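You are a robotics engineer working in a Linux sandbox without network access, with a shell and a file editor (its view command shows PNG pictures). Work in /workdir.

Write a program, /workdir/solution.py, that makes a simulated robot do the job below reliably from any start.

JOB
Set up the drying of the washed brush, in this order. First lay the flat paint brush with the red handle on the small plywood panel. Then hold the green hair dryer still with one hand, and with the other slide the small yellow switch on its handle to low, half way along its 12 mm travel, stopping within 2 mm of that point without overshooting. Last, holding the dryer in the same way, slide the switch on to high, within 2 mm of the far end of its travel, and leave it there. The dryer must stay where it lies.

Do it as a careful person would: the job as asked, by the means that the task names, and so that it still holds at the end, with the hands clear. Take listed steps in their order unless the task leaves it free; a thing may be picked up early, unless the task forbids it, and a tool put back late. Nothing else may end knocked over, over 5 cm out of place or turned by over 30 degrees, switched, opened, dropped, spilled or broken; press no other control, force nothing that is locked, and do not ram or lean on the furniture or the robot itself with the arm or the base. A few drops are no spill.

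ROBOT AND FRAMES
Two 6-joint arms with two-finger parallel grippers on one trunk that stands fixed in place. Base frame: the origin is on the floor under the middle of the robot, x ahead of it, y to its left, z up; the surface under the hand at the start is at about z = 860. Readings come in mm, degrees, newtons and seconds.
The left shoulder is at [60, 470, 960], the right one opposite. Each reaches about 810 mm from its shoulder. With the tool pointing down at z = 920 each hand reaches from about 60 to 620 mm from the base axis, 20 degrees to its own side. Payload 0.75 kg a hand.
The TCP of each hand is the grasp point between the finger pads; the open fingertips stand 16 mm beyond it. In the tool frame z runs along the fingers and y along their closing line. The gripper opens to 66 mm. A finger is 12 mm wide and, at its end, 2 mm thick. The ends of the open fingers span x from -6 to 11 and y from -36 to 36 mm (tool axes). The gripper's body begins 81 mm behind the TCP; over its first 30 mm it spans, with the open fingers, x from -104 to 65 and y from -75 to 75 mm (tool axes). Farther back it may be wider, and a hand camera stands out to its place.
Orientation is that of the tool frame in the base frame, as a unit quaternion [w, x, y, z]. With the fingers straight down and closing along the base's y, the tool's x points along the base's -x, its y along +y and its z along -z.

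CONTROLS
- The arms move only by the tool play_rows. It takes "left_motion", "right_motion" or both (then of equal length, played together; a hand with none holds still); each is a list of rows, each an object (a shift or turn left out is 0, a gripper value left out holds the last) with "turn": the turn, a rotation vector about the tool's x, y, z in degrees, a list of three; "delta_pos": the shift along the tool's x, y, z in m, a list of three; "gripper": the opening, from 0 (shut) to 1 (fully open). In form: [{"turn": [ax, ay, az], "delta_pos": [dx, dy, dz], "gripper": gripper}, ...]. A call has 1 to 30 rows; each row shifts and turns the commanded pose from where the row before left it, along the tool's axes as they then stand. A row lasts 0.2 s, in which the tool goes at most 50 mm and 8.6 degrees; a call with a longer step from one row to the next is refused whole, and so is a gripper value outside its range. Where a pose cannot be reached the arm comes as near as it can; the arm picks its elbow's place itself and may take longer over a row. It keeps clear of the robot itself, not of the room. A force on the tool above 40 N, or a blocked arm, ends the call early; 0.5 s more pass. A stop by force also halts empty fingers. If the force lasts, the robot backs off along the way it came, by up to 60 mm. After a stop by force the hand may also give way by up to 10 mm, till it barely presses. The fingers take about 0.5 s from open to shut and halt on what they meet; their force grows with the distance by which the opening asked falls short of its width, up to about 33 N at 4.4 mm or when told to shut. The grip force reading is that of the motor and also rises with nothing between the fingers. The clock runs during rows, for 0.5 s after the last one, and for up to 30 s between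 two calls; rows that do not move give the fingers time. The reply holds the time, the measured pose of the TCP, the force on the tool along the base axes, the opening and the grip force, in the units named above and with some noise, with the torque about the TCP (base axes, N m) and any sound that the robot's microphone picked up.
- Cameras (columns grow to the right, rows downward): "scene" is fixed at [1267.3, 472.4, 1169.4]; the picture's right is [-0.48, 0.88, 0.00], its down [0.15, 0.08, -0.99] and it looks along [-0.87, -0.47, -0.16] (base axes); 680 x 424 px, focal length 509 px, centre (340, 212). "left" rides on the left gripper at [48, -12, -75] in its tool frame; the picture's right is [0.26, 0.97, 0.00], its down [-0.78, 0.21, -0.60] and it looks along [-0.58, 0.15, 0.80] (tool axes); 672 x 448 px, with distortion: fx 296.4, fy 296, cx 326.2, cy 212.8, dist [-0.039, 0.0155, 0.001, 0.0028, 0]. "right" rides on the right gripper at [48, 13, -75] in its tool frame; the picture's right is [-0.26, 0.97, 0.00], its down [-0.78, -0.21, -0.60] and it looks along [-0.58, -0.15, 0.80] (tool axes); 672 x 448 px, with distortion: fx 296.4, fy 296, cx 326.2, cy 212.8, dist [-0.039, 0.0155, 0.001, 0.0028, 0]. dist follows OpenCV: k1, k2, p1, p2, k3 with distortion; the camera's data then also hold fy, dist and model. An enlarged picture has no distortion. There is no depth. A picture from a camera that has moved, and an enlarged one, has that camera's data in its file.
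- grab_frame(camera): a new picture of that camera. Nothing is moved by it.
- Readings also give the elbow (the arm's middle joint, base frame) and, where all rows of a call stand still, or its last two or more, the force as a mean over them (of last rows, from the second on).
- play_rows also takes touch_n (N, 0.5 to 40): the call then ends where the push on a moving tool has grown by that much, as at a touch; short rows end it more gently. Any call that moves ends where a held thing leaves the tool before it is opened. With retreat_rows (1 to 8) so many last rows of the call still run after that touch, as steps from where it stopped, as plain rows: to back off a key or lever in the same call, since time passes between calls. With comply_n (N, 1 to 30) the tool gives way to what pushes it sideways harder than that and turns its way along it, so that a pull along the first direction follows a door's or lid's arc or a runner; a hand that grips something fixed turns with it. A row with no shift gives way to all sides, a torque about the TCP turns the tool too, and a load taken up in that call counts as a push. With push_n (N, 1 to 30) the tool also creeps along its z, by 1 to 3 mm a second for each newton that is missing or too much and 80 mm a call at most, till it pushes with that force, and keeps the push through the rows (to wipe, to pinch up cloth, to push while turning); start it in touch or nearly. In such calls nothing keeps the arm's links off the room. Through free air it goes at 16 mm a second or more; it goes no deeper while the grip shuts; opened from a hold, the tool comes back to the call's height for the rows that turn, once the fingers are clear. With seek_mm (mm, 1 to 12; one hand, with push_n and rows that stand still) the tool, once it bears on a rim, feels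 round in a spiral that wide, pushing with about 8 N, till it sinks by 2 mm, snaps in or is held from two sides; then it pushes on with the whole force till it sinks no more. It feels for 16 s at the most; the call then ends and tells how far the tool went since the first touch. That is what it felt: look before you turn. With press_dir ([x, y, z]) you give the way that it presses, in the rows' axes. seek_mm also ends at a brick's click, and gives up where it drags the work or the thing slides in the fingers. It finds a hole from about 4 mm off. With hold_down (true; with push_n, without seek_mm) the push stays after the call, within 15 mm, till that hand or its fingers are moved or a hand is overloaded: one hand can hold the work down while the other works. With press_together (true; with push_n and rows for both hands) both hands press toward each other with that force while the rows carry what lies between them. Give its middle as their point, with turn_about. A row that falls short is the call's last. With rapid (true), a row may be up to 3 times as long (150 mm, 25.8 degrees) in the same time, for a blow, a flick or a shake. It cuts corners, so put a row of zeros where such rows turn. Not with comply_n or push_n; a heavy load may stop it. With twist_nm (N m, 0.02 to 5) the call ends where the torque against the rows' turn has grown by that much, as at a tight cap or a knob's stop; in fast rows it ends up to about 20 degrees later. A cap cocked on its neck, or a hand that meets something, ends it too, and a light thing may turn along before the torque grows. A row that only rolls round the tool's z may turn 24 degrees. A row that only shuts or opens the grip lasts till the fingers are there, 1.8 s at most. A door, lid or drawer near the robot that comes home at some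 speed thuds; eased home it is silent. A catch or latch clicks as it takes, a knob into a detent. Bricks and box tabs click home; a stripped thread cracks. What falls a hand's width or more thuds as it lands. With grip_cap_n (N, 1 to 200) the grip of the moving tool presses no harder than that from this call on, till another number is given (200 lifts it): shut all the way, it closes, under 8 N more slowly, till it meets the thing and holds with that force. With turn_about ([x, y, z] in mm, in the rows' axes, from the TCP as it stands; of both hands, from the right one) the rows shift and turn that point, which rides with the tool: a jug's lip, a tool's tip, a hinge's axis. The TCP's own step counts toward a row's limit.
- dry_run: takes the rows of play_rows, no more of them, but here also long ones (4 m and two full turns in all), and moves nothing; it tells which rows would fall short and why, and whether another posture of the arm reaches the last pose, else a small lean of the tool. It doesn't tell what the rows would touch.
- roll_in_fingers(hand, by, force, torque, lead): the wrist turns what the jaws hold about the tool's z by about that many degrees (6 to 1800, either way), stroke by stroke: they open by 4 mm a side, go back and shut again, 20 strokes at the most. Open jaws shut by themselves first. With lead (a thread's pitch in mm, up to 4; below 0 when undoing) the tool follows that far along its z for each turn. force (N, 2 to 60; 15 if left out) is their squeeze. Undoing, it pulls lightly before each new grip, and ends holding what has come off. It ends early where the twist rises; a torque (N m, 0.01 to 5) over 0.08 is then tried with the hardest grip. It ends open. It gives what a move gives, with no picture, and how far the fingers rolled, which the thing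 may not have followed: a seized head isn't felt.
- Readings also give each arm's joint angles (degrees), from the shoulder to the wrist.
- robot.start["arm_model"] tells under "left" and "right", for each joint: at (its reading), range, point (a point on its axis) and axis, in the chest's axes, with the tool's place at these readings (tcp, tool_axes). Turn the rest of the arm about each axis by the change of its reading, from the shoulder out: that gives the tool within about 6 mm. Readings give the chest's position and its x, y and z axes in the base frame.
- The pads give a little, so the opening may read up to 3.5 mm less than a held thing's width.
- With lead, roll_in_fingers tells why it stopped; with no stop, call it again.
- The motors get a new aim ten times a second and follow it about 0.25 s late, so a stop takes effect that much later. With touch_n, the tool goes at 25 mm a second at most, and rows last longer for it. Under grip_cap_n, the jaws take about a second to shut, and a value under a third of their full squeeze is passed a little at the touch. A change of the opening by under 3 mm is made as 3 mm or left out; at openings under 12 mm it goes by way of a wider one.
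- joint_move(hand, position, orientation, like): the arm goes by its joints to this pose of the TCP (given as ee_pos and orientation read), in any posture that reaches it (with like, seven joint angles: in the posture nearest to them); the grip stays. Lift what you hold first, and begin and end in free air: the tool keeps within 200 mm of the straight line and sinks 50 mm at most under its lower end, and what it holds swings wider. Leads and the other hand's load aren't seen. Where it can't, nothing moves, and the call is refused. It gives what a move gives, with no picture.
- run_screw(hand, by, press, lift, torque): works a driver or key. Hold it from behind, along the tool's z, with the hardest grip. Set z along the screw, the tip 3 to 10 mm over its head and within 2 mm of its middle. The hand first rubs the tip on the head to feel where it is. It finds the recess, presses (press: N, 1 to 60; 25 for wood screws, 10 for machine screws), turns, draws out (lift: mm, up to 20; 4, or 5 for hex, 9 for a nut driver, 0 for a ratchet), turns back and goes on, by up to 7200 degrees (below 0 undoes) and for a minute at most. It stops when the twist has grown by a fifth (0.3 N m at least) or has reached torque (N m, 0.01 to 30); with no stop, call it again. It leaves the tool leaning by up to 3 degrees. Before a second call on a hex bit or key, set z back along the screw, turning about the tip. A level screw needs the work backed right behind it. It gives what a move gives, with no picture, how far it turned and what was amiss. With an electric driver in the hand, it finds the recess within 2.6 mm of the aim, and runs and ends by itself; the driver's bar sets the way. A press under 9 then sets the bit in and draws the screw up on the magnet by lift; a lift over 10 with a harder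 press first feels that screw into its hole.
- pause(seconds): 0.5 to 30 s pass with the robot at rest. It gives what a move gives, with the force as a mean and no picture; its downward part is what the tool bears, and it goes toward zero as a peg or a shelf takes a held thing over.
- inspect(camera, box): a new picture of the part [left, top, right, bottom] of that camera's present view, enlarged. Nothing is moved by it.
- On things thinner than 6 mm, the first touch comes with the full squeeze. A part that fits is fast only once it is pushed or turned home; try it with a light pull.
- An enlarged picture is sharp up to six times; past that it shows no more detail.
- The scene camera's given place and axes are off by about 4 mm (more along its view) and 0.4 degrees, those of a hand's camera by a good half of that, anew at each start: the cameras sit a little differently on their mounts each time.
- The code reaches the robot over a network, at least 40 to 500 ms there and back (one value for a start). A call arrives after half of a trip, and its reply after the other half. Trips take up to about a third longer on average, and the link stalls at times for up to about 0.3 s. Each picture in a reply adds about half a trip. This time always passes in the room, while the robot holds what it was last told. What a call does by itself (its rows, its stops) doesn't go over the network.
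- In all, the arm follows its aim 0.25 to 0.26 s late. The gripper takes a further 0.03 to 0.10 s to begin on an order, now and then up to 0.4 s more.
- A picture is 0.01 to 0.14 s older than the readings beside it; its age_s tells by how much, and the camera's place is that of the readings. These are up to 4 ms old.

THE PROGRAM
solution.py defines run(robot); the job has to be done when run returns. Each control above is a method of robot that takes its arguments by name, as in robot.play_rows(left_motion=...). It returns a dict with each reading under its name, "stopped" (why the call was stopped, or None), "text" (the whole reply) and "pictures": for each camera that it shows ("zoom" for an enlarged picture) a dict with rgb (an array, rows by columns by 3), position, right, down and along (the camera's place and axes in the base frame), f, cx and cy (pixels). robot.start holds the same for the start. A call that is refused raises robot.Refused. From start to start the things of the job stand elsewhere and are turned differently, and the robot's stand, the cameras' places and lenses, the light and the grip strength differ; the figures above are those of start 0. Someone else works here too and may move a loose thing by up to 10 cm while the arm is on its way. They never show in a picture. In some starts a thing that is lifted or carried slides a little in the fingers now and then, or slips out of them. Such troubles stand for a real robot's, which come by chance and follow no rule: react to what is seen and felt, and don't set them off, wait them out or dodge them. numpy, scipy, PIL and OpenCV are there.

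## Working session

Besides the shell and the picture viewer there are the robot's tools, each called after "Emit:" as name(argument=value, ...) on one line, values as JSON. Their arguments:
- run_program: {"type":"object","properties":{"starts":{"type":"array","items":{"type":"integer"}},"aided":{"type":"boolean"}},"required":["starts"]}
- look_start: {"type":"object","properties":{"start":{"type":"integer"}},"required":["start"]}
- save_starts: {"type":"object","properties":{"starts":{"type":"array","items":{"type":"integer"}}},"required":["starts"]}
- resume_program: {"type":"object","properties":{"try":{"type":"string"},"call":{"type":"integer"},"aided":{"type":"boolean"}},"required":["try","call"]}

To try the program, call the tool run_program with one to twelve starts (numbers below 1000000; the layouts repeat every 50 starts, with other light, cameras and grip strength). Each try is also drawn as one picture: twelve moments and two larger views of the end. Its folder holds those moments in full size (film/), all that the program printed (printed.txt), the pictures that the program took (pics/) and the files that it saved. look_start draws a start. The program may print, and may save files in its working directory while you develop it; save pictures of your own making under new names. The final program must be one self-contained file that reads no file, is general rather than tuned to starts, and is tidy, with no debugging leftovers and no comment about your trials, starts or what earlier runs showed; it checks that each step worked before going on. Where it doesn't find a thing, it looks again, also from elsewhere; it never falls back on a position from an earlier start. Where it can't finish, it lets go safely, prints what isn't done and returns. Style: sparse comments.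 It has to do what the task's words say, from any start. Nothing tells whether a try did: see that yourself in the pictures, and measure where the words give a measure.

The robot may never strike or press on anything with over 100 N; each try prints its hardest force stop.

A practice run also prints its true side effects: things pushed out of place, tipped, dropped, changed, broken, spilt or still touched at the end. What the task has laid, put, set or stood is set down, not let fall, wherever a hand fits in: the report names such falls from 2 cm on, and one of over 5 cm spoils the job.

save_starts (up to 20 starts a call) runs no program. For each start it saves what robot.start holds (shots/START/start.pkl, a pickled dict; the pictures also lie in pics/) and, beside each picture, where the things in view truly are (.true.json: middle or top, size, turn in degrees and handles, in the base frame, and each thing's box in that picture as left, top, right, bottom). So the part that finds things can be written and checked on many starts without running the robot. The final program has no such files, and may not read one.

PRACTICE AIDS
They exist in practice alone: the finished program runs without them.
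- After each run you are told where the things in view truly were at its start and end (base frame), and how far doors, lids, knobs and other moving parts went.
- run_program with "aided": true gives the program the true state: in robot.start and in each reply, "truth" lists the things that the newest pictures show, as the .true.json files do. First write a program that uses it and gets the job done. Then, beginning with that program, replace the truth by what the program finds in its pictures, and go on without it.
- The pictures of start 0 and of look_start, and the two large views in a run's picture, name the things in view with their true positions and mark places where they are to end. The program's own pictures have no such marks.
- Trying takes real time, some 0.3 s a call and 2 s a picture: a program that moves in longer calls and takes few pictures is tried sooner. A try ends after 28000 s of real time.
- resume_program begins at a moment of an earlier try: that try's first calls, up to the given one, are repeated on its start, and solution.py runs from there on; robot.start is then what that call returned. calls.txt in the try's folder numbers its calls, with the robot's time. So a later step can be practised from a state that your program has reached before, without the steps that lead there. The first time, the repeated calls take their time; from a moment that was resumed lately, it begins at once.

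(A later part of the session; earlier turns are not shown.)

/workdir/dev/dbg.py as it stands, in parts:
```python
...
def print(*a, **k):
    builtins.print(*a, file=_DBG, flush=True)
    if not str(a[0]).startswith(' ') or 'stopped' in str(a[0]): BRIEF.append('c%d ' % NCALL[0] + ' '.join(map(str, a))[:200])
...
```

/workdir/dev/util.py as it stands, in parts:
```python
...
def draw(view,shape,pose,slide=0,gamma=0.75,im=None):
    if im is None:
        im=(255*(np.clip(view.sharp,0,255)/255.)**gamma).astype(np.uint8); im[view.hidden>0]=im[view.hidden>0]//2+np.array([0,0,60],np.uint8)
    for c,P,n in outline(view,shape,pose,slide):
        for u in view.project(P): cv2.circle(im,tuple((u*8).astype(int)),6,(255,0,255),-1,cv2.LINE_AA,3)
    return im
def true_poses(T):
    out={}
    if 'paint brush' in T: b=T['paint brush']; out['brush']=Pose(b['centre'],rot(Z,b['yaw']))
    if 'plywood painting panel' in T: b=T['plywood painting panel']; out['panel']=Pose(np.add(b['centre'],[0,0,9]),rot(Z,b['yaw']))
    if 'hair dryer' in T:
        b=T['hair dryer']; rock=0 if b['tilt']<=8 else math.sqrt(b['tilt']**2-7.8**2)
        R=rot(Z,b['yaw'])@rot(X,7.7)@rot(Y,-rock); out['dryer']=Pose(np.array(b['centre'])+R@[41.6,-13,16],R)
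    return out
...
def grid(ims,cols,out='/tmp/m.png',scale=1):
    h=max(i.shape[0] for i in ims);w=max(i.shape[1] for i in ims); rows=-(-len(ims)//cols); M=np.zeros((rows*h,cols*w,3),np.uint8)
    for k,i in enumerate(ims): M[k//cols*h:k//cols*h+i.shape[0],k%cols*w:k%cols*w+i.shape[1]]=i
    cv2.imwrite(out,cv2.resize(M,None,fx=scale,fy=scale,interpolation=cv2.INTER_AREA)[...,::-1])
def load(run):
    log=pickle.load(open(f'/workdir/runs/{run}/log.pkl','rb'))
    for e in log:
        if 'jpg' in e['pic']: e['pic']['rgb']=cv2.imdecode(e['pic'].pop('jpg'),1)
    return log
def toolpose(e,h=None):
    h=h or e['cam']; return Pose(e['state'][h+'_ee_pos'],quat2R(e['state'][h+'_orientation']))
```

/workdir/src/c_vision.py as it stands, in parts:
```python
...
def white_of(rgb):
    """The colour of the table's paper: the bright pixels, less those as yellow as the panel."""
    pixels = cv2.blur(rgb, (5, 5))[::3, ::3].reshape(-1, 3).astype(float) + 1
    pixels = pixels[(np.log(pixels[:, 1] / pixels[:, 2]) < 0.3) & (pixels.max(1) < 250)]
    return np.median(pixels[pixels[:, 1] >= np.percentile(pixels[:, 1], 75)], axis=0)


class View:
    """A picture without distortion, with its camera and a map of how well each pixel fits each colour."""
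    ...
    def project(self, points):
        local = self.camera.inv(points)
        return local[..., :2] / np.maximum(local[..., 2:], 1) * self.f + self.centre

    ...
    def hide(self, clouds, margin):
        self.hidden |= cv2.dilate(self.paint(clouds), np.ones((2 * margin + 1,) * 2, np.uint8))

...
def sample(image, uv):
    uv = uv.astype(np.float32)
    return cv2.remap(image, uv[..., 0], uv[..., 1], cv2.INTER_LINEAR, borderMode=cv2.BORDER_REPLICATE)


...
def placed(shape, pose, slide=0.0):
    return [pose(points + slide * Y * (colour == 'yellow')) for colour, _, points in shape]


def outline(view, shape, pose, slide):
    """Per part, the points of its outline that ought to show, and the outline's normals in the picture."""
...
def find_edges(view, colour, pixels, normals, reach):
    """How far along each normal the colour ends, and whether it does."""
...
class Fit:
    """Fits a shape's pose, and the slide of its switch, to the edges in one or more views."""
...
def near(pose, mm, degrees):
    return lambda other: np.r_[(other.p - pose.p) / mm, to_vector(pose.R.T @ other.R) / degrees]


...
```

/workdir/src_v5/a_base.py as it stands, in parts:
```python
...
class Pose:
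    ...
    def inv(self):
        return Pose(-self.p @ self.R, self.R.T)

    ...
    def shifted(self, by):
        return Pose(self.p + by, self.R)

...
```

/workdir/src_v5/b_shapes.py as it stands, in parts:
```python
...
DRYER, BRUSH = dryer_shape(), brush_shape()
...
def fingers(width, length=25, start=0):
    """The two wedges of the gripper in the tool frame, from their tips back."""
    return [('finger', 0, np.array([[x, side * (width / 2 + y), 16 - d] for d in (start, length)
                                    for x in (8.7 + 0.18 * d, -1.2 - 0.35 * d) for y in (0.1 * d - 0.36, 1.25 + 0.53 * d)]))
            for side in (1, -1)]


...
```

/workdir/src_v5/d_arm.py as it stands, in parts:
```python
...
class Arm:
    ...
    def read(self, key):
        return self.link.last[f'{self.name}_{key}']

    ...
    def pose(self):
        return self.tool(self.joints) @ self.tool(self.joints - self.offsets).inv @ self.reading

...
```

View /tmp/m.png

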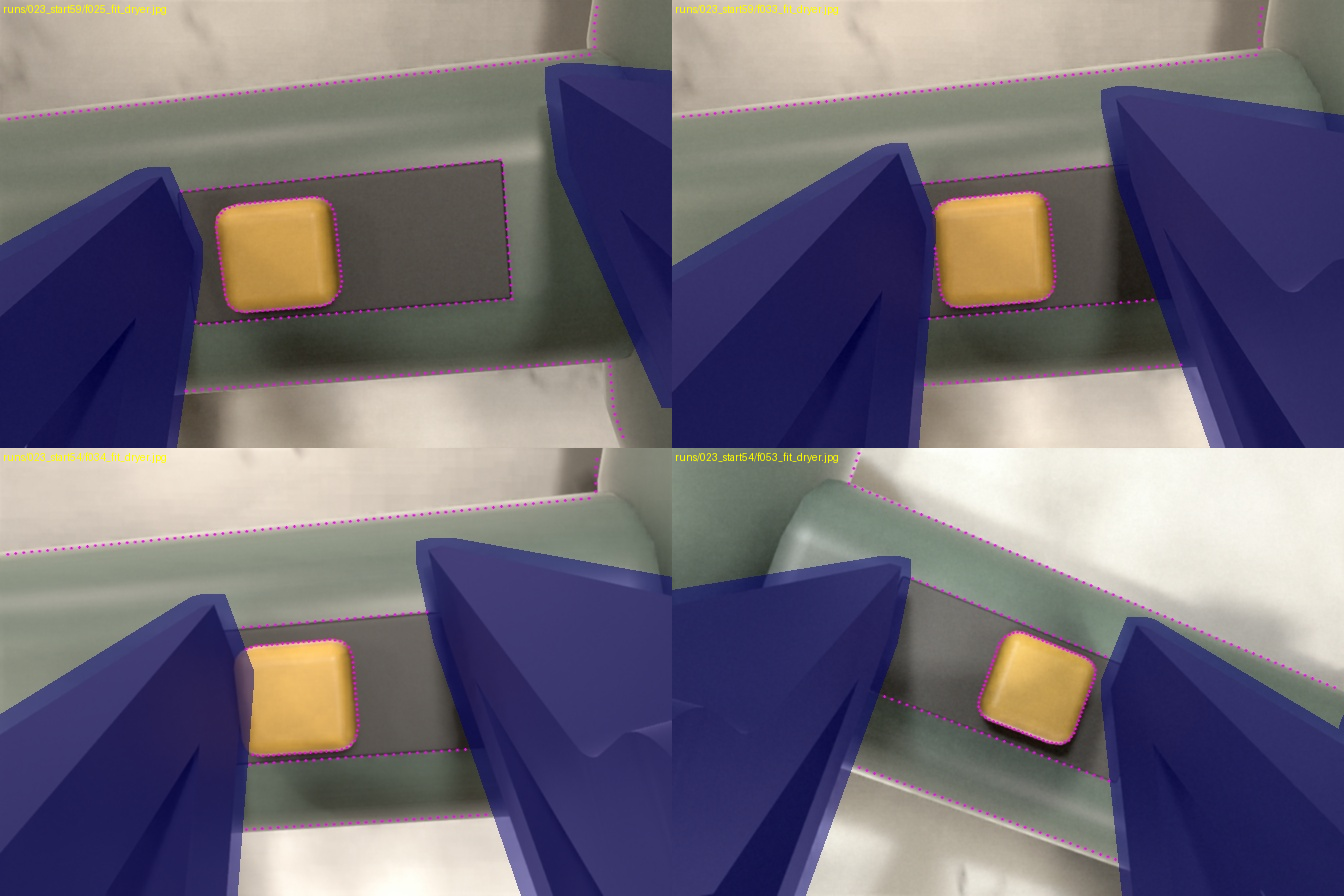

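```bash
cd /workdir; cat > dev/replay.py <<'E'
exec(open('/workdir/dev/util.py').read())
import re,glob,os
def seqs(run):
    txt=open(f'/workdir/runs/{run}/dbg.txt').read()
    lens={}
    for m in re.finditer(r'learn .*? (left|right) .* lens \[(.*?)\]',txt): lens[m[1]]=np.array(m[2].split(),float)
    log=load(run); out=[]; white={}
    for e in log:
        if e['cam'] in lens and not e['zoom'] and e['cam'] not in white: white[e['cam']]=white_of(e['pic']['rgb'])
    cur=None
    for e in log:
        if not e['zoom']: cur=None; continue
        if cur is None: cur=[]; out.append(cur)
        h=e['cam']; tool=toolpose(e); v=View(e['pic'],white[h]); L=tool.inv@v.camera
        v.camera=tool@Pose(lens[h],L.R); w=e['state'][h+'_gripper_width']
        v.hide(placed(fingers(w,62),tool),int(1+v.f/100))
        cur.append((v,w,e['truth']['hair dryer switch']['now'],true_poses(e['truth'])['dryer'],tool))
    return out
def first(v,t):
    fits=[Fit([v],DRYER,t.shifted(d),near(t,15,3),(12,8,4,2,1)) for d in [0*X,8*X,-8*X,8*Y,-8*Y]]
    return max(fits,key=lambda f:f.count.get('yellow',0)+f.count.get('plate',0))
def watch0(v,seen,slide,reach=4,deg=1,mm=4,shape=DRYER):
    fit = Fit([v], shape, seen, near(seen, mm, deg), (reach, reach / 2), slide)
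    fits = [Fit([v], shape, fit.pose, near(seen, mm, deg), (2, 1, 0.5), s) for s in (fit.slide,)]
    return max(fits, key=lambda fit: fit.count.get('yellow', 0) + fit.count.get('plate', 0))
E
cat > /tmp/r1.py <<'E'
exec(open('/workdir/dev/replay.py').read())
for run in sys.argv[1:]:
  for S in seqs(run):
    f0=first(S[0][0],S[0][3]); print(run,len(S),f0.count)
    print('  true  ',' '.join('%5.1f'%s[2] for s in S)); print('  w     ',' '.join('%5.1f'%s[1] for s in S))
    for deg in (1,0.1):
        seen,slide,errs=f0.pose,f0.slide,[]
        for v,w,s,t,tool in S:
            f=watch0(v,seen,max(slide,s-1),4,deg if w<43 else 1); seen,slide=f.pose,f.slide; errs.append(slide-s)
        print('  d%.1f  '%deg,' '.join('%5.1f'%e for e in errs))
E
time python3 /tmp/r1.py 023_start59 023_start54 022_start9 023_start60 023_start50 022_start6
```

```text
023_start59 23 {'yellow': 80, 'plate': 100, 'green': 110}
  true    -0.0   0.0   0.0  -0.0   0.1   0.5   0.7   1.1   1.7   2.6   4.1   3.9   3.8   4.8   5.5   6.3   7.3   7.9   8.1   8.2  11.9  12.0  12.0
  w       44.1  44.1  44.1  44.1  36.3  33.1  30.0  27.3  24.6  21.4  17.9  24.6  21.8  19.1  19.1  19.1  19.1  25.4  36.3  36.3  25.4  32.0  40.2
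  d1.0    -0.1   0.0   0.0   0.0   0.0  -0.0   0.0   0.4   0.6   0.7   1.1   1.0   1.1   1.0   0.7   0.8   0.8  -0.1  -0.1  -0.1  -0.1  -0.2  -0.2
  d0.1    -0.1   0.0   0.0   0.0   0.0   0.0   0.3   0.7   1.0   1.1   1.6   1.5   1.6   1.5   1.1   1.4   1.3   0.0   0.0   0.0   0.0  -0.1  -0.0
023_start54 13 {'yellow': 80, 'plate': 83, 'green': 77}
  true     0.0  -0.0  -0.0  -0.0  -0.0   0.1   0.5   0.8   1.1   2.1   2.6   0.8   0.0
  w       43.9  43.9  43.9  43.9  35.8  32.8  29.9  27.2  24.3  20.5  17.8  25.0  41.0
  d1.0    -0.1  -3.2  -6.5  -7.6  -7.5  -7.5  -7.3  -7.0  -6.8  -6.9  -6.8  -6.8  -5.7
  d0.1    -0.1  -3.2  -6.5  -7.6  -7.6  -7.4  -7.4  -7.1  -6.8  -7.0  -6.9  -6.8  -6.1
023_start54 12 {'yellow': 80, 'plate': 81, 'green': 59}
  true    -0.0  -0.0  -0.0  -0.0   0.2   1.0   2.7   4.4   4.3   5.3   7.6  12.0
  w       43.7  43.7  43.7  43.7  34.0  31.1  27.4  24.5  31.3  24.5  21.4  18.5
  d1.0    -0.2  -0.2  -0.1  -0.1  -0.1   0.1   0.1   0.0   0.6   0.6   0.7   0.9
  d0.1    -0.2  -0.2  -0.1  -0.1  -0.1   0.0   0.1   0.1   0.5   0.4   0.4   0.6
023_start54 3 {'yellow': 23, 'plate': 88, 'green': 25}
  true    12.0  12.0  12.0
  w       43.9  43.9  40.0
  d1.0    -0.2  -4.9  -0.2
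  d0.1    -0.2  -4.9  -0.2
022_start9 13 {'yellow': 80, 'plate': 100, 'green': 100}
  true    -0.0  -0.0  -0.0  -0.0  -0.0   0.0   0.3   0.6   1.2   1.8   3.5   1.3   0.0
  w       44.0  44.0  44.0  44.0  36.8  33.8  30.8  27.8  24.8  21.8  18.0  24.8  40.8
  d1.0    -0.1  -0.1  -0.0  -0.0  -0.1  -0.1  -0.1   0.4   0.7   0.7   0.7   0.7  -0.0
  d0.1    -0.1  -0.1  -0.0  -0.0  -0.1  -0.0  -0.1   0.4   0.7   0.8   0.8   0.9   0.0
022_start9 17 {'yellow': 80, 'plate': 97, 'green': 51}
  true     0.0   0.0   0.0   0.0   0.0   0.9   2.6   3.4   5.2   5.2   5.2   6.8   6.9   7.5  11.9  12.0  12.0
  w       43.8  43.8  43.8  43.8  35.8  33.6  30.0  27.6  23.6  30.8  22.8  19.6  19.6  19.6  19.6  26.4  40.2
  d1.0    -0.1  -0.1  -0.1  -0.0   0.0  -0.0  -0.1  -0.1  -0.1  -0.1  -0.1   0.0  -0.0  -0.0   0.1  -0.0  -0.0
  d0.1    -0.1  -0.1  -0.1  -0.0  -0.0  -0.1  -0.1  -0.1  -0.1  -0.0  -0.1   0.0  -0.0  -0.0   0.1  -0.0  -0.0
023_start60 24 {'yellow': 80, 'plate': 107, 'green': 104}
  true    -0.0  -0.0  -0.0  -0.0  -0.0   0.2   0.5   0.9   1.6   2.4   3.7   1.8   0.0   0.1   0.2   0.8   1.4   2.6   5.0   5.1   5.8  12.0  12.0  12.0
  w       44.0  44.0  44.0  44.0  36.7  33.8  30.8  27.8  24.8  21.9  18.9  25.9  40.0  40.0  37.0  34.3  31.3  28.6  24.6  31.6  24.8  20.8  27.8  39.7
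  d1.0    -0.2  -0.2  -0.0   0.0   0.1   0.3   0.3   0.3   0.2   0.3   0.3   0.3   0.5   0.4   0.4   0.4   0.3   0.4   0.4   0.3   0.3   0.2   0.3  -0.1
  d0.1    -0.2  -0.2  -0.0   0.0   0.0   0.1   0.0   0.0  -0.0   0.0  -0.0   0.0   0.2   0.1   0.1   0.2   0.0   0.0   0.1   0.0  -0.0  -0.0   0.0  -0.1
023_start50 13 {'yellow': 80, 'plate': 99, 'green': 74}
  true    -0.0  -0.0  -0.0  -0.0   0.1   0.4   2.2   4.4   7.0   7.1  12.0  12.0  12.0
  w       44.1  44.1  44.1  44.1  37.1  34.3  31.5  27.6  24.8  31.8  23.8  30.8  39.5
  d1.0    -0.1  -0.0  -0.1  -0.0  -0.0  -0.0  -0.1  -0.1  -0.1  -0.1  -0.1  -0.1  -0.1
  d0.1    -0.1  -0.0  -0.1  -0.0  -0.0  -0.0  -0.0  -0.0  -0.1  -0.1  -0.1  -0.1  -0.1
022_start6 14 {'yellow': 80, 'plate': 79, 'green': 79}
  true    -0.0  -0.0  -0.0  -0.0   0.1   1.5   2.5   5.0   5.0   7.1   8.2  11.9  12.0  12.0
  w       44.1  44.1  44.1  43.9  34.0  31.3  27.1  23.9  31.1  21.8  21.6  21.6  28.8  39.7
  d1.0    -0.0  -0.1   0.1   0.0   0.1   0.1   0.0   0.0   0.0   0.1   0.2   0.3   0.2  -0.0
  d0.1    -0.0  -0.1   0.1   0.0   0.1   0.1   0.0  -0.0  -0.0   0.1   0.1   0.2   0.1   0.0
real	0m23.171s
user	0m22.151s
sys	0m0.608s
```

```bash
cd /workdir; cat > /tmp/r2.py <<'E'
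exec(open('/workdir/dev/replay.py').read())
def flank(v,pose):
    out=[]
    for c,P,n in outline(v,DRYER,pose,0):
        own=pose.inv(P); k=(own[:,1]>36)&(own[:,1]<50)&(abs(own[:,0])>21)
        if c=='green' and k.any():
            px=v.project(P[k]); off,ok=find_edges(v,c,px,n[k],20)
            d=((v.project(P[k]+pose.R[:,1])-px)*n[k]).sum(1)
            out+=list((off/d)[ok&(abs(d)>2)])
    return np.median(out) if out else np.nan,len(out)
NOB=[(c if l<3 else 'x',l,p) for c,l,p in DRYER]
def w2(v,seen,slide,deg,shape):
    fit = Fit([v], shape, seen, near(seen, 4, deg), (6, 3), slide)
    fits = [Fit([v], shape, fit.pose, near(seen, 4, deg), (2, 1, 0.5), s) for s in (fit.slide,slide)]
    return max(fits, key=lambda fit: fit.count.get('yellow', 0) + fit.count.get('plate', 0))
for run in sys.argv[1:]:
  for S in seqs(run):
    if len(S)<6: continue
    f0=first(S[2][0],S[2][3]); S=S[3:]; print(run,len(S),f0.count)
    print('  true  ',' '.join('%5.1f'%s[2] for s in S)); print('  w     ',' '.join('%5.1f'%s[1] for s in S))
    for deg in (0.05,):
        seen,slide,errs,fl=f0.pose,f0.slide,[],[]
        for v,w,s,t,tool in S:
            f=w2(v,seen,s,deg if w<39 else 1,NOB); seen,slide=f.pose,f.slide; errs.append(slide-s); fl.append(flank(v,seen))
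        print('  d%.1f  '%deg,' '.join('%5.1f'%e for e in errs))
        print('  flank ',' '.join('%5.1f'%e[0] for e in fl)); print('  n     ',' '.join('%5d'%e[1] for e in fl))
        print('  corr  ',' '.join('%5.1f'%(e-k[0]+fl[0][0]) for e,k in zip(errs,fl)))
E
time python3 /tmp/r2.py 023_start59 023_start54 022_start9 023_start60 023_start50 022_start6 023_start55 023_start51
```

```text
023_start59 20 {'yellow': 80, 'plate': 107, 'green': 59}
  true    -0.0   0.1   0.5   0.7   1.1   1.7   2.6   4.1   3.9   3.8   4.8   5.5   6.3   7.3   7.9   8.1   8.2  11.9  12.0  12.0
  w       44.1  36.3  33.1  30.0  27.3  24.6  21.4  17.9  24.6  21.8  19.1  19.1  19.1  19.1  25.4  36.3  36.3  25.4  32.0  40.2
  d0.1     0.0   0.0   0.0   0.2   0.6   0.9   1.0   1.5   1.4   1.5   1.4   1.1   1.2   1.2   0.0  -0.0   0.0   0.0  -0.1  -0.1
  flank    nan   nan   nan   nan   nan   nan   nan   nan   nan   nan   nan   nan   nan   nan   nan   nan   nan   nan   nan   nan
  n          0     0     0     0     0     0     0     0     0     0     0     0     0     0     0     0     0     0     0     0
  corr     nan   nan   nan   nan   nan   nan   nan   nan   nan   nan   nan   nan   nan   nan   nan   nan   nan   nan   nan   nan
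023_start54 10 {'yellow': 80, 'plate': 91, 'green': 25}
  true    -0.0  -0.0   0.1   0.5   0.8   1.1   2.1   2.6   0.8   0.0
  w       43.9  35.8  32.8  29.9  27.2  24.3  20.5  17.8  25.0  41.0
  d0.1    -0.1  -0.1  -0.0  -0.0   0.3   0.7   0.4   0.6   0.6  -0.1
  flank    nan   nan   nan   nan   nan   nan   nan   nan   nan   nan
  n          0     0     0     0     0     0     0     0     0     0
  corr     nan   nan   nan   nan   nan   nan   nan   nan   nan   nan
023_start54 9 {'yellow': 80, 'plate': 95, 'green': 68}
  true    -0.0   0.2   1.0   2.7   4.4   4.3   5.3   7.6  12.0
  w       43.7  34.0  31.1  27.4  24.5  31.3  24.5  21.4  18.5
  d0.1    -0.0  -0.0   0.1   0.1   0.0   0.4   0.3   0.2   0.4
  flank    nan   nan   nan   nan   nan   nan   nan   nan   nan
  n          0     0     0     0     0     0     0     0     0
  corr     nan   nan   nan   nan   nan   nan   nan   nan   nan
022_start9 10 {'yellow': 80, 'plate': 111, 'green': 58}
  true    -0.0  -0.0   0.0   0.3   0.6   1.2   1.8   3.5   1.3   0.0
  w       44.0  36.8  33.8  30.8  27.8  24.8  21.8  18.0  24.8  40.8
  d0.1    -0.0  -0.1  -0.0  -0.1   0.4   0.7   0.8   0.8   0.9   0.0
  flank    nan   nan   nan   nan   nan   nan   nan   nan   nan   nan
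  n          0     0     0     0     0     0     0     0     0     0
  corr     nan   nan   nan   nan   nan   nan   nan   nan   nan   nan
022_start9 14 {'yellow': 77, 'plate': 103, 'green': 36}
  true     0.0   0.0   0.9   2.6   3.4   5.2   5.2   5.2   6.8   6.9   7.5  11.9  12.0  12.0
  w       43.8  35.8  33.6  30.0  27.6  23.6  30.8  22.8  19.6  19.6  19.6  19.6  26.4  40.2
  d0.1    -0.0   0.0  -0.1  -0.1  -0.1  -0.1  -0.0  -0.1   0.0  -0.0  -0.0   0.1  -0.0  -0.0
  flank    nan   nan   nan   nan   nan   nan   nan   nan   nan   nan   nan   nan   nan   nan
  n          0     0     0     0     0     0     0     0     0     0     0     0     0     0
  corr     nan   nan   nan   nan   nan   nan   nan   nan   nan   nan   nan   nan   nan   nan
023_start60 21 {'yellow': 80, 'plate': 96, 'green': 65}
  true    -0.0  -0.0   0.2   0.5   0.9   1.6   2.4   3.7   1.8   0.0   0.1   0.2   0.8   1.4   2.6   5.0   5.1   5.8  12.0  12.0  12.0
  w       44.0  36.7  33.8  30.8  27.8  24.8  21.9  18.9  25.9  40.0  40.0  37.0  34.3  31.3  28.6  24.6  31.6  24.8  20.8  27.8  39.7
  d0.1     0.1   0.2   0.2   0.2   0.2   0.1   0.1   0.1   0.1   0.4   0.4   0.3   0.4   0.2   0.3   0.3   0.3   0.2   0.1   0.2  -0.2
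  flank    nan   nan   nan   nan   nan   nan   nan   nan   nan   nan   nan   nan   nan   nan   nan   nan   nan   nan   nan   nan   nan
  n          0     0     0     0     0     0     0     0     0     0     0     0     0     0     0     0     0     0     0     0     0
  corr     nan   nan   nan   nan   nan   nan   nan   nan   nan   nan   nan   nan   nan   nan   nan   nan   nan   nan   nan   nan   nan
023_start50 10 {'yellow': 80, 'plate': 89, 'green': 44}
  true    -0.0   0.1   0.4   2.2   4.4   7.0   7.1  12.0  12.0  12.0
  w       44.1  37.1  34.3  31.5  27.6  24.8  31.8  23.8  30.8  39.5
  d0.1    -0.0  -0.0  -0.0  -0.0  -0.0  -0.1  -0.1  -0.1  -0.1  -0.1
  flank    nan   nan   nan   nan   nan   nan   nan   nan   nan   nan
  n          0     0     0     0     0     0     0     0     0     0
  corr     nan   nan   nan   nan   nan   nan   nan   nan   nan   nan
022_start6 11 {'yellow': 80, 'plate': 71, 'green': 61}
  true    -0.0   0.1   1.5   2.5   5.0   5.0   7.1   8.2  11.9  12.0  12.0
  w       43.9  34.0  31.3  27.1  23.9  31.1  21.8  21.6  21.6  28.8  39.7
  d0.1     0.0   0.1   0.1   0.0  -0.0  -0.1   0.0   0.1   0.1   0.0  -0.0
  flank    nan   nan   nan   nan   nan   nan   nan   nan   nan   nan   nan
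  n          0     0     0     0     0     0     0     0     0     0     0
  corr     nan   nan   nan   nan   nan   nan   nan   nan   nan   nan   nan
023_start55 10 {'yellow': 80, 'plate': 78, 'green': 62}
  true    -0.0   0.5   1.8   3.6   5.7   5.7   6.6  12.0  12.0  12.0
  w       44.1  36.7  34.0  30.6  26.8  33.6  25.3  21.7  27.4  40.3
  d0.1    -0.0  -0.1  -0.1  -0.1   0.1  -0.0   0.2  -0.0   0.1  -0.0
  flank    0.1   0.2   0.2   0.2   0.5   0.1   0.6   0.4   0.4   nan
  n          2     3     2     4     4     3     3     5     4     0
  corr    -0.0  -0.1  -0.1  -0.1  -0.2  -0.0  -0.3  -0.3  -0.2   nan
023_start51 10 {'yellow': 80, 'plate': 81, 'green': 27}
  true    -0.0   0.1   1.0   2.5   4.9   4.9   5.8  12.0  12.0  12.0
  w       43.9  36.0  33.5  31.0  26.8  33.7  25.4  22.1  28.8  40.0
  d0.1    -0.0  -0.1  -0.1  -0.1  -0.1  -0.2  -0.1  -0.3  -0.3  -0.0
  flank    nan   nan   nan   nan   nan   nan   nan   nan   nan   nan
  n          0     0     0     0     0     0     0     0     0     0
  corr     nan   nan   nan   nan   nan   nan   nan   nan   nan   nan
real	0m18.978s
user	0m18.416s
sys	0m0.506s
```

```bash
cd /workdir; cat > /tmp/r3.py <<'E'
exec(open('/workdir/dev/replay.py').read())
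S=seqs('023_start59')[0]
f0=first(S[2][0],S[2][3]); v=S[4][0]; pose=watch0(v,f0.pose,0,6).pose
for c,P,n in outline(v,DRYER,pose,0):
    own=pose.inv(P)
    if c=='green' and own[:,1].max()>36:
        k=own[:,1]>30
        print(own[k], v.project(P[k]), find_edges(v,c,v.project(P[k]),n[k],20))
grid([draw(v,DRYER,pose),(np.dstack([v.colour['green']]*3)*255).astype(np.uint8),(np.dstack([v.colour['plate']]*3)*255).astype(np.uint8),draw(S[10][0],DRYER,pose)],2)
E
python3 /tmp/r3.py
```

```text
[[ 18.24  35.02  -6.98]
 [ 18.24  34.03  -6.98]
 [ 18.24  33.04  -6.98]
 [ 18.24  32.05  -6.98]
 [ 18.24  31.05  -6.98]
 [ 18.24  30.05  -6.98]
 [-19.1   30.06 -11.3 ]
 [-19.1   31.02 -11.3 ]
 [-19.1   31.97 -11.3 ]
 [-19.1   32.93 -11.3 ]
 [-19.1   33.89 -11.3 ]
 [-19.1   34.84 -11.3 ]
 [-19.1   35.79 -11.3 ]
 [-19.1   36.74 -11.3 ]
 [-19.1   37.68 -11.3 ]] [[586.34 355.38]
 [578.37 355.98]
 [570.39 356.58]
 [562.41 357.18]
 [554.43 357.78]
 [546.46 358.38]
 [524.9   54.89]
 [532.85  53.99]
 [540.8   53.08]
 [548.74  52.18]
 [556.69  51.27]
 [564.64  50.37]
 [572.59  49.46]
 [580.54  48.56]
 [588.49  47.66]] (array([-16.26, -16.08, -13.14, -17.59, -17.25, -17.94,  -2.5 ,  -3.39,  -5.  ,  -0.16,  -2.81,   0.28,  -1.44,   0.72,  -3.63]), array([False, False, False, False,  True,  True, False, False, False, False, False, False,  True, False, False]))
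[[-19.82  40.   -21.13]
 [-20.82  40.03 -21.13]
 [-21.82  40.07 -21.12]
 [-22.82  40.11 -21.12]
 [-23.8   40.2  -21.11]
 [-24.76  40.39 -21.08]] [[594.84  46.02]
 [594.78  38.02]
 [594.73  30.02]
 [594.67  22.02]
 [595.01  14.05]
 [596.2    6.14]] (array([  5.91,  -7.44, -10.24,  -7.72,  -8.85, -12.73]), array([False, False, False, False, False, False]))
```

View /tmp/m.png

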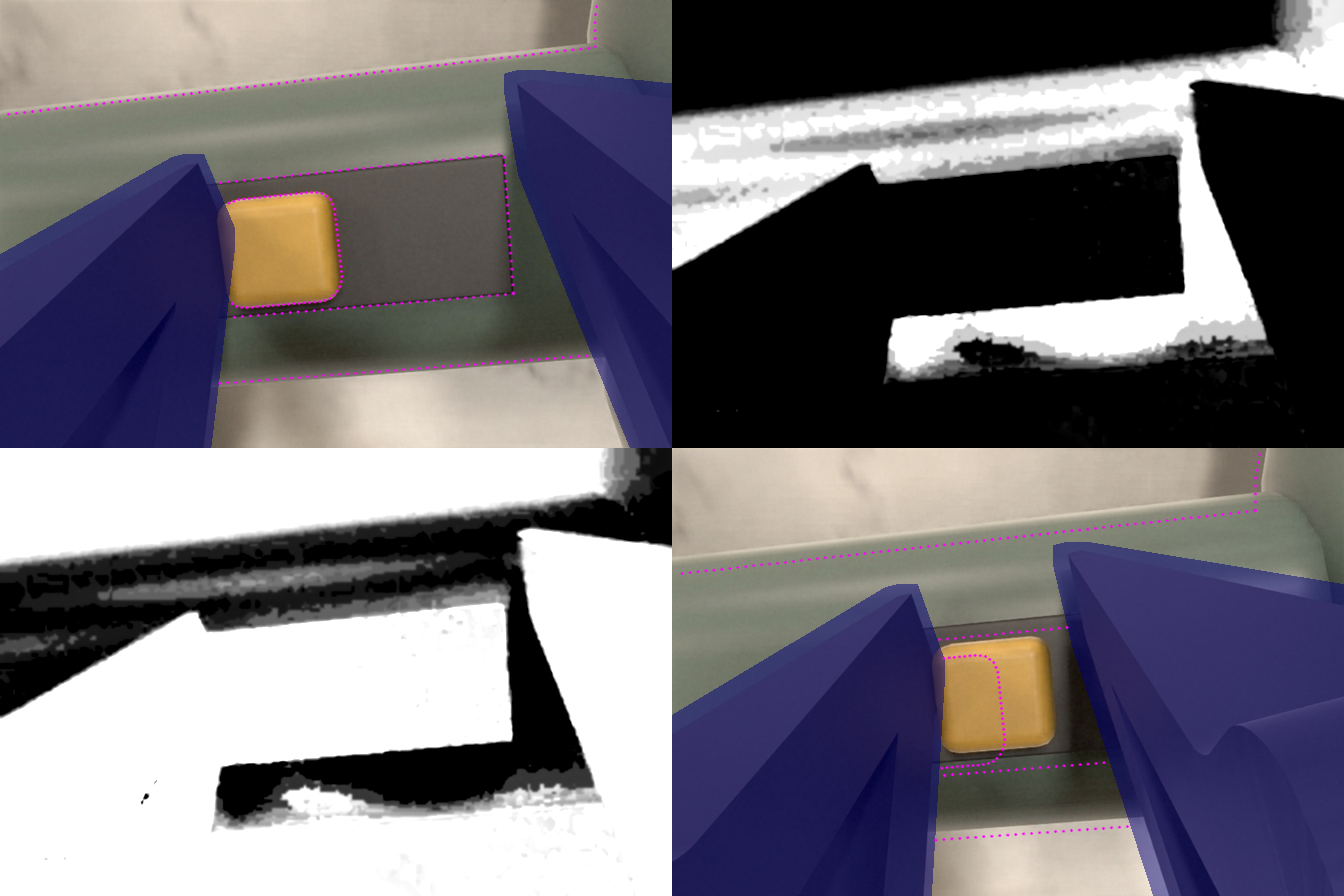

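```bash
cd /workdir; cat > /tmp/r2.py <<'E'
exec(open('/workdir/dev/replay.py').read())
def flank_shifts(view, dryer, own):
    steps = np.arange(-3, 3, 0.05)
    lines = view.project(dryer(own[:, None] + steps[:, None] * Y))
    contrast = np.linalg.norm(np.gradient(sample(view.sharp, lines), axis=1), axis=2)
    weight = np.maximum(contrast - 0.7 * contrast.max(1, keepdims=True), 0) + 1e-9
    clear = ~sample(view.hidden, lines).any(1) & ((lines > 0) & (lines < view.size)).all((1, 2))
    return weight @ steps / weight.sum(1), clear
def w2(v,seen,slide,deg,shape):
    fit = Fit([v], shape, seen, near(seen, 4, deg), (6, 3), slide)
    fits = [Fit([v], shape, fit.pose, near(seen, 4, deg), (2, 1, 0.5), s) for s in (fit.slide,slide)]
    return max(fits, key=lambda fit: fit.count.get('yellow', 0) + fit.count.get('plate', 0))
allerr={}
for run in sys.argv[1:]:
  for S in seqs(run):
    if len(S)<6: continue
    f0=first(S[2][0],S[2][3]); S=S[3:]; print(run,len(S),f0.count)
    print('  true  ',' '.join('%5.1f'%s[2] for s in S)); print('  w     ',' '.join('%5.1f'%s[1] for s in S))
    for k,deg in enumerate((1,np.array([0.1,0.3,1]))):
        seen,slide,errs,cor,ns=f0.pose,f0.slide,[],[],[]
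        own=np.zeros((0,3))
        for v,w,s,t,tool in S:
            front=max(seen.inv(tool([(3.7,w/2,16),(3.7,-w/2,16)]))[:,1]); wide=front>30
            f=w2(v,seen,s,1 if wide else deg,DRYER); seen,slide=f.pose,f.slide; errs.append(slide-s)
            if wide:
                own=seen.inv(np.vstack([p for _,p,_ in outline(v,DRYER,seen,slide)])); own=own[(own[:,1]>38)&(abs(own[:,0])>20.5)]
                if len(own):
                    sh,ok=flank_shifts(v,seen,own); own=(own+sh[:,None]*Y)[ok]
                ns.append(-len(own))
            elif len(own):
                sh,ok=flank_shifts(v,seen,own); ns.append(ok.sum())
                if ok.sum()>=2: d=np.median(sh[ok]); seen=seen@Pose(d*Y); slide-=d
            else: ns.append(0)
            cor.append(slide-s)
            if 3<s<8 and ns[-1]>1: allerr.setdefault(k,[]).append(slide-s)
        print('  corr%d '%k,' '.join('%5.1f'%e for e in cor))
    print('  n     ',' '.join('%5d'%e for e in ns))
for k,e in allerr.items(): print(k,np.mean(e),np.std(e),min(e),max(e),len(e))
E
time python3 /tmp/r2.py $(cd runs; ls -d 022* 023*) 2>&1 | cut -c1-150
```

```text
022_start11 23 {'yellow': 80, 'plate': 84, 'green': 107}
  true    -0.0   0.0   0.1   0.1   0.5   1.0   0.0   0.0  -0.0   0.1   0.1   0.3   0.5   1.5   2.1   5.4   5.5   6.6   6.7   7.8  11.9  12.0  12.0
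  w       44.1  34.0  31.1  28.1  25.2  22.5  28.6  41.6  41.6  38.4  35.5  32.5  29.8  25.8  23.1  20.2  27.3  19.3  19.3  19.3  19.3  26.5  40.3
  corr0    0.1   0.4   0.4   0.5   0.8   0.9   0.7   0.5   0.3   0.5   0.3   0.7   1.0   1.1   1.1   1.2   1.3   1.4   1.4   1.0   1.0   0.8   0.1
  corr1    0.1   0.2   0.2   0.3   0.2   0.3   0.2   0.2   0.3   0.3   0.3   0.4   0.4   0.4   0.3   0.4   0.3   0.3   0.3   0.0   0.2   0.2  -0.1
  n         -9     8     8     8     8     8     8     9    -8     8     8     8     8     8     8     8     8     8     8     8     8     7     8
022_start13 10 {'yellow': 80, 'plate': 102, 'green': 48}
  true     0.0   0.1   1.9   3.8   6.6   6.7   8.0  12.0  12.0  12.0
  w       43.9  36.0  32.9  30.2  26.6  33.6  25.9  23.0  30.0  40.1
  corr0    0.0   0.0  -0.1  -0.0  -0.0  -0.1  -0.1  -0.1  -0.1  -0.1
  corr1    0.0   0.0  -0.0  -0.0   0.0  -0.1  -0.1  -0.1  -0.1  -0.1
  n          0     0     0     0     0     0     0     0     0     0
022_start14 12 {'yellow': 80, 'plate': 85, 'green': 37}
  true    -0.0  -0.0   0.2   0.8   2.2   4.5   6.0   6.0   6.0  12.0  12.0  12.0
  w       44.0  36.0  33.0  30.2  26.4  23.6  20.4  27.6  24.4  20.6  27.6  39.6
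  corr0    0.1   0.2   0.1   0.1   0.1   0.2   0.1   0.2   0.3  -0.0  -0.1   0.0
  corr1    0.1   0.1  -0.0  -0.1  -0.1  -0.1  -0.2  -0.2  -0.2  -0.3  -0.2  -0.0
  n        -16     9     9     9     9     9     9     9     9     9     9   -17
022_start17 12 {'yellow': 80, 'plate': 61, 'green': 35}
  true    -0.0  -0.0   0.5   0.8   2.1   3.9   5.6   5.6   6.0  11.9  12.0  12.0
  w       44.0  36.0  33.0  30.3  27.5  24.0  20.9  27.9  20.7  17.9  25.0  40.0
  corr0    0.0  -0.1  -0.2  -0.2  -0.2  -0.4  -0.4  -0.2  -0.4  -0.2  -0.2  -0.4
  corr1    0.0  -0.0  -0.1  -0.0  -0.0  -0.0  -0.1  -0.0  -0.1  -0.0  -0.1  -0.2
  n        -18    12    12    12    12    12    12    12    12    12    12    12
022_start19 11 {'yellow': 76, 'plate': 106, 'green': 57}
  true    -0.0   0.2   1.2   2.9   4.4   6.2   6.3   7.6  12.0  12.0  12.0
  w       44.1  35.3  32.3  28.5  25.8  22.8  29.6  21.7  18.2  25.5  39.5
  corr0   -0.0  -0.1  -0.2  -0.3  -0.2   0.2   0.2   0.5   0.4   0.4   0.8
  corr1   -0.0   0.0   0.0   0.0  -0.0   0.1  -0.1   0.1  -0.1  -0.1  -0.2
  n        -10     9     9     9     9     9    10     9    10     9    10
022_start2 12 {'yellow': 80, 'plate': 70, 'green': 31}
  true    -0.0  -0.0   0.8   2.4   4.0   5.7   5.7   5.7   8.1  12.0  12.0  12.0
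  w       44.1  37.0  33.2  30.4  27.9  24.4  30.9  24.8  21.6  18.3  25.4  40.5
  corr0    0.1   0.2   0.2   0.1   0.0   0.0  -0.0   0.0  -0.0  -0.1   0.1   0.2
  corr1    0.1   0.1   0.2   0.1   0.1   0.1   0.1   0.1   0.0  -0.1   0.0   0.1
  n        -21    14    13    13    13    13    13    13    13    13    13    13
022_start3 12 {'yellow': 80, 'plate': 60, 'green': 32}
  true    -0.0   0.0   0.8   2.5   4.3   5.8   5.8   5.8   7.7  11.9  12.0  12.0
  w       43.9  35.3  33.3  29.7  26.4  23.8  29.7  21.8  18.8  15.2  21.8  39.9
  corr0    0.0  -0.3  -0.4  -0.4  -0.4  -0.5  -0.3  -0.3  -0.3  -0.2  -0.2  -0.2
  corr1    0.0  -0.5  -0.6  -0.7  -0.6  -0.8  -0.8  -0.7  -0.8  -0.7  -0.8  -0.8
  n        -20    13    14    14    14    14    14    14    14    14    14    14
022_start6 11 {'yellow': 80, 'plate': 71, 'green': 61}
  true    -0.0   0.1   1.5   2.5   5.0   5.0   7.1   8.2  11.9  12.0  12.0
  w       43.9  34.0  31.3  27.1  23.9  31.1  21.8  21.6  21.6  28.8  39.7
  corr0    0.0   0.1   0.1   0.0   0.0   0.0   0.2   0.2   0.3   0.3  -0.0
  corr1    0.1   0.1   0.1   0.1   0.1   0.1   0.3   0.3   0.3   0.2  -0.0
  n          0     0     0     0     0     0     0     0     0     0   -13
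022_start7 10 {'yellow': 80, 'plate': 80, 'green': 34}
  true    -0.0   0.3   1.6   3.6   5.3   5.4   7.2  12.0  12.0  12.0
  w       44.1  36.1  33.4  29.6  26.6  33.4  28.9  25.8  32.7  39.5
  corr0   -0.1   0.0   0.0   0.0  -0.0   0.0   0.1  -0.0  -0.0  -0.0
  corr1   -0.1  -0.1  -0.1  -0.1  -0.1  -0.1  -0.1  -0.3  -0.1  -0.0
  n        -22    15    15    15    14    15    15    15   -17   -17
022_start9 10 {'yellow': 80, 'plate': 111, 'green': 58}
  true    -0.0  -0.0   0.0   0.3   0.6   1.2   1.8   3.5   1.3   0.0
  w       44.0  36.8  33.8  30.8  27.8  24.8  21.8  18.0  24.8  40.8
  corr0   -0.0  -0.1  -0.1  -0.2  -0.2  -0.2  -0.1  -0.1  -0.2  -0.0
  corr1   -0.0  -0.1  -0.0  -0.1  -0.1  -0.1  -0.0  -0.0  -0.1  -0.0
  n        -16     5     5     5     5     4     4     5     5   -14
022_start9 14 {'yellow': 77, 'plate': 103, 'green': 36}
  true     0.0   0.0   0.9   2.6   3.4   5.2   5.2   5.2   6.8   6.9   7.5  11.9  12.0  12.0
  w       43.8  35.8  33.6  30.0  27.6  23.6  30.8  22.8  19.6  19.6  19.6  19.6  26.4  40.2
  corr0   -0.0   0.0  -0.1  -0.1  -0.1  -0.1  -0.1  -0.1   0.0  -0.0  -0.0   0.1  -0.0  -0.0
  corr1   -0.0   0.0  -0.1  -0.1  -0.1  -0.1  -0.0  -0.1   0.0  -0.0  -0.0   0.1  -0.0  -0.0
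  n          0     0     0     0     0     0     0     0     0     0     0     0     0     0
023_start50 10 {'yellow': 80, 'plate': 89, 'green': 44}
  true    -0.0   0.1   0.4   2.2   4.4   7.0   7.1  12.0  12.0  12.0
  w       44.1  37.1  34.3  31.5  27.6  24.8  31.8  23.8  30.8  39.5
  corr0   -0.0  -0.0  -0.0  -0.1  -0.1  -0.1  -0.1  -0.1  -0.1  -0.1
  corr1   -0.0  -0.0  -0.0  -0.1  -0.1  -0.1  -0.1  -0.1  -0.1  -0.1
  n          0     0     0     0     0     0     0     0     0     0
023_start51 10 {'yellow': 80, 'plate': 81, 'green': 27}
  true    -0.0   0.1   1.0   2.5   4.9   4.9   5.8  12.0  12.0  12.0
  w       43.9  36.0  33.5  31.0  26.8  33.7  25.4  22.1  28.8  40.0
  corr0   -0.0  -0.2  -0.0  -0.1  -0.1   0.1   0.1  -0.3  -0.4   0.0
  corr1   -0.0  -0.5  -0.5  -0.6  -0.7  -0.5  -0.6  -0.8  -1.0  -0.0
  n        -20    13    14    14    14    14    14    14    14   -21
023_start52 11 {'yellow': 80, 'plate': 67, 'green': 42}
  true    -0.0   0.1   1.3   3.0   4.9   4.9   4.9   7.9  12.0  12.0  12.0
  w       43.7  34.8  32.1  29.4  25.4  32.4  24.3  21.3  18.1  25.1  40.2
  corr0    0.2   0.2   0.5   0.3   0.3   0.2   0.4   0.1  -0.2   0.0   0.2
  corr1    0.2   0.2   0.6   0.4   0.5   0.4   0.5   0.3   0.1   0.1   0.2
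  n        -12    11    11    11    11    11    11    11    11    11   -11
023_start53 11 {'yellow': 79, 'plate': 72, 'green': 31}
  true    -0.0  -0.0   0.8   3.0   4.9   4.9   4.9   7.0  12.0  12.0  12.0
  w       43.9  38.2  35.6  31.9  29.0  36.0  27.0  23.8  20.5  27.4  40.5
  corr0    0.1   0.1   0.1   0.1   0.0   0.1  -0.1  -0.1  -0.1   0.1  -0.1
  corr1    0.1   0.1  -0.0  -0.1  -0.2   0.0  -0.0   0.0  -0.0   0.0  -0.0
  n        -19   -16    13    13    13   -14    14    14    14    14    14
023_start54 10 {'yellow': 80, 'plate': 91, 'green': 25}
  true    -0.0  -0.0   0.1   0.5   0.8   1.1   2.1   2.6   0.8   0.0
  w       43.9  35.8  32.8  29.9  27.2  24.3  20.5  17.8  25.0  41.0
  corr0   -0.1  -0.1  -0.1  -0.2  -0.1  -0.1  -0.2  -0.0  -0.2  -0.1
  corr1   -0.1  -0.1  -0.1  -0.1  -0.1  -0.0  -0.1   0.0  -0.1  -0.1
  n        -17     5     5     5     5     5     5     5     5   -11
023_start54 9 {'yellow': 80, 'plate': 95, 'green': 68}
  true    -0.0   0.2   1.0   2.7   4.4   4.3   5.3   7.6  12.0
  w       43.7  34.0  31.1  27.4  24.5  31.3  24.5  21.4  18.5
  corr0   -0.0  -0.1  -0.0  -0.2  -0.3  -0.3  -0.4  -0.6  -0.7
  corr1   -0.0  -0.1   0.0  -0.1  -0.1  -0.1  -0.1  -0.1  -0.1
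  n         -2     2     2     2     2     2     2     2     2
023_start55 10 {'yellow': 80, 'plate': 78, 'green': 62}
  true    -0.0   0.5   1.8   3.6   5.7   5.7   6.6  12.0  12.0  12.0
  w       44.1  36.7  34.0  30.6  26.8  33.6  25.3  21.7  27.4  40.3
  corr0   -0.0  -0.1  -0.2  -0.2  -0.1   0.2   0.1   0.3   0.6   0.1
  corr1   -0.0  -0.1  -0.0  -0.0  -0.1   0.0  -0.0  -0.1  -0.0   0.0
  n        -24    23    23    23    23    23    23    23    23   -23
023_start56 22 {'yellow': 80, 'plate': 69, 'green': 59}
  true    -0.0   0.1   0.4   1.0   1.3   2.0   3.5   0.1   0.0   0.0   0.5   1.1   1.9   2.8   3.9   6.0   6.0   6.3   8.7  12.0  12.0  12.0
  w       44.1  36.0  33.1  29.3  26.7  23.8  20.0  27.0  42.0  41.8  38.9  36.0  33.1  30.2  27.3  24.1  31.3  22.9  19.7  19.7  26.7  39.7
  corr0    0.0  -0.0   0.0  -0.0  -0.0   0.1   0.2  -0.0   0.1   0.0   0.0   0.0   0.0  -0.0  -0.1  -0.0  -0.0   0.1  -0.2   0.1   0.1  -0.0
  corr1    0.1   0.1   0.1   0.0   0.0   0.2   0.2   0.1   0.1   0.1   0.1   0.1   0.1   0.0   0.0   0.1   0.0   0.2  -0.1   0.1   0.1   0.0
  n          0     0     0     0     0     0     0     0     0     0     0     0     0     0     0     0     0     0     0     0     0   -13
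023_start57 12 {'yellow': 80, 'plate': 70, 'green': 32}
  true    -0.0  -0.0   0.8   1.7   3.3   5.3   5.3   5.3   7.3  12.0  12.0  12.0
  w       44.0  36.0  33.5  31.1  27.7  24.1  30.9  24.1  20.7  17.3  25.1  40.1
  corr0    0.0   0.1   0.1  -0.0  -0.1  -0.1  -0.1  -0.1  -0.2  -0.2   0.0   0.0
  corr1    0.0   0.1   0.1   0.0   0.0   0.0   0.1  -0.0  -0.0  -0.1  -0.1  -0.1
  n        -21    15    14    15    15    15    15    15    14    14    15    16
023_start58 13 {'yellow': 79, 'plate': 79, 'green': 79}
  true    -0.0  -0.0   0.3   1.1   2.0   3.2   4.7   4.6   4.6   6.5  12.0  12.0  12.0
  w       44.1  37.1  34.2  30.4  27.5  24.7  21.7  28.8  24.9  22.2  19.1  26.2  40.1
  corr0    0.0   0.1   0.1   0.0   0.1   0.1  -0.0   0.0   0.0   0.1  -0.0   0.0   0.1
  corr1    0.0   0.0   0.0   0.0   0.1   0.1  -0.0   0.0   0.0   0.1  -0.0  -0.0   0.1
  n          0     0     0     0     0     0     0     0     0     0     0     0     0
023_start59 20 {'yellow': 80, 'plate': 107, 'green': 59}
  true    -0.0   0.1   0.5   0.7   1.1   1.7   2.6   4.1   3.9   3.8   4.8   5.5   6.3   7.3   7.9   8.1   8.2  11.9  12.0  12.0
  w       44.1  36.3  33.1  30.0  27.3  24.6  21.4  17.9  24.6  21.8  19.1  19.1  19.1  19.1  25.4  36.3  36.3  25.4  32.0  40.2
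  corr0    0.0  -0.0  -0.1  -0.2  -0.2  -0.3  -0.4  -0.4  -0.5  -0.6  -0.6  -0.5  -0.4  -0.3  -0.5  -0.1  -0.1  -0.2  -0.3  -0.2
  corr1    0.0  -0.0  -0.0   0.0   0.1   0.0  -0.0   0.1  -0.0  -0.0  -0.0  -0.0  -0.0  -0.1  -0.1  -0.0  -0.0  -0.1  -0.1  -0.0
  n        -16     5     5     4     5     5     5     5     5     5     5     5     5     5     5    -9    -5     5     5     5
023_start60 21 {'yellow': 80, 'plate': 96, 'green': 65}
  true    -0.0  -0.0   0.2   0.5   0.9   1.6   2.4   3.7   1.8   0.0   0.1   0.2   0.8   1.4   2.6   5.0   5.1   5.8  12.0  12.0  12.0
  w       44.0  36.7  33.8  30.8  27.8  24.8  21.9  18.9  25.9  40.0  40.0  37.0  34.3  31.3  28.6  24.6  31.6  24.8  20.8  27.8  39.7
  corr0    0.1   0.5   0.7   0.8   0.8   0.7   0.6   0.7   0.9   0.6   0.4   0.4   0.4   0.3   0.4   0.4   0.3   0.3   0.4   0.6  -1.2
  corr1    0.1   0.2   0.2   0.1   0.2   0.1   0.1   0.0   0.1   0.4   0.4   0.4   0.5   0.3   0.3   0.3   0.3   0.3   0.2   0.3   0.2
  n         -7     7     7     7     7     7     7     7     7   -18    -9    -6     6     6     6     6     6     6     6     6     6
023_start61 7 {'yellow': 80, 'plate': 96, 'green': 85}
  true    -0.0   1.9   4.7   4.7  11.9  12.0  12.0
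  w       44.0  37.8  34.3  41.1  28.4  35.2  40.3
  corr0   -0.1   0.0   0.5   0.1   0.4   0.5  -0.1
  corr1   -0.1   0.0   0.0   0.0   0.0  -0.0  -0.1
  n         -8    -8     8    -8     7     8     8
0 0.027822124127771974 0.45321069411454495 -0.5812644693760429 1.3687157413134017 67
1 -0.052105861026342216 0.2851616662569225 -0.7807934689843483 0.496909569480497 67
real	1m10.956s
user	1m10.228s
sys	0m0.627s
```

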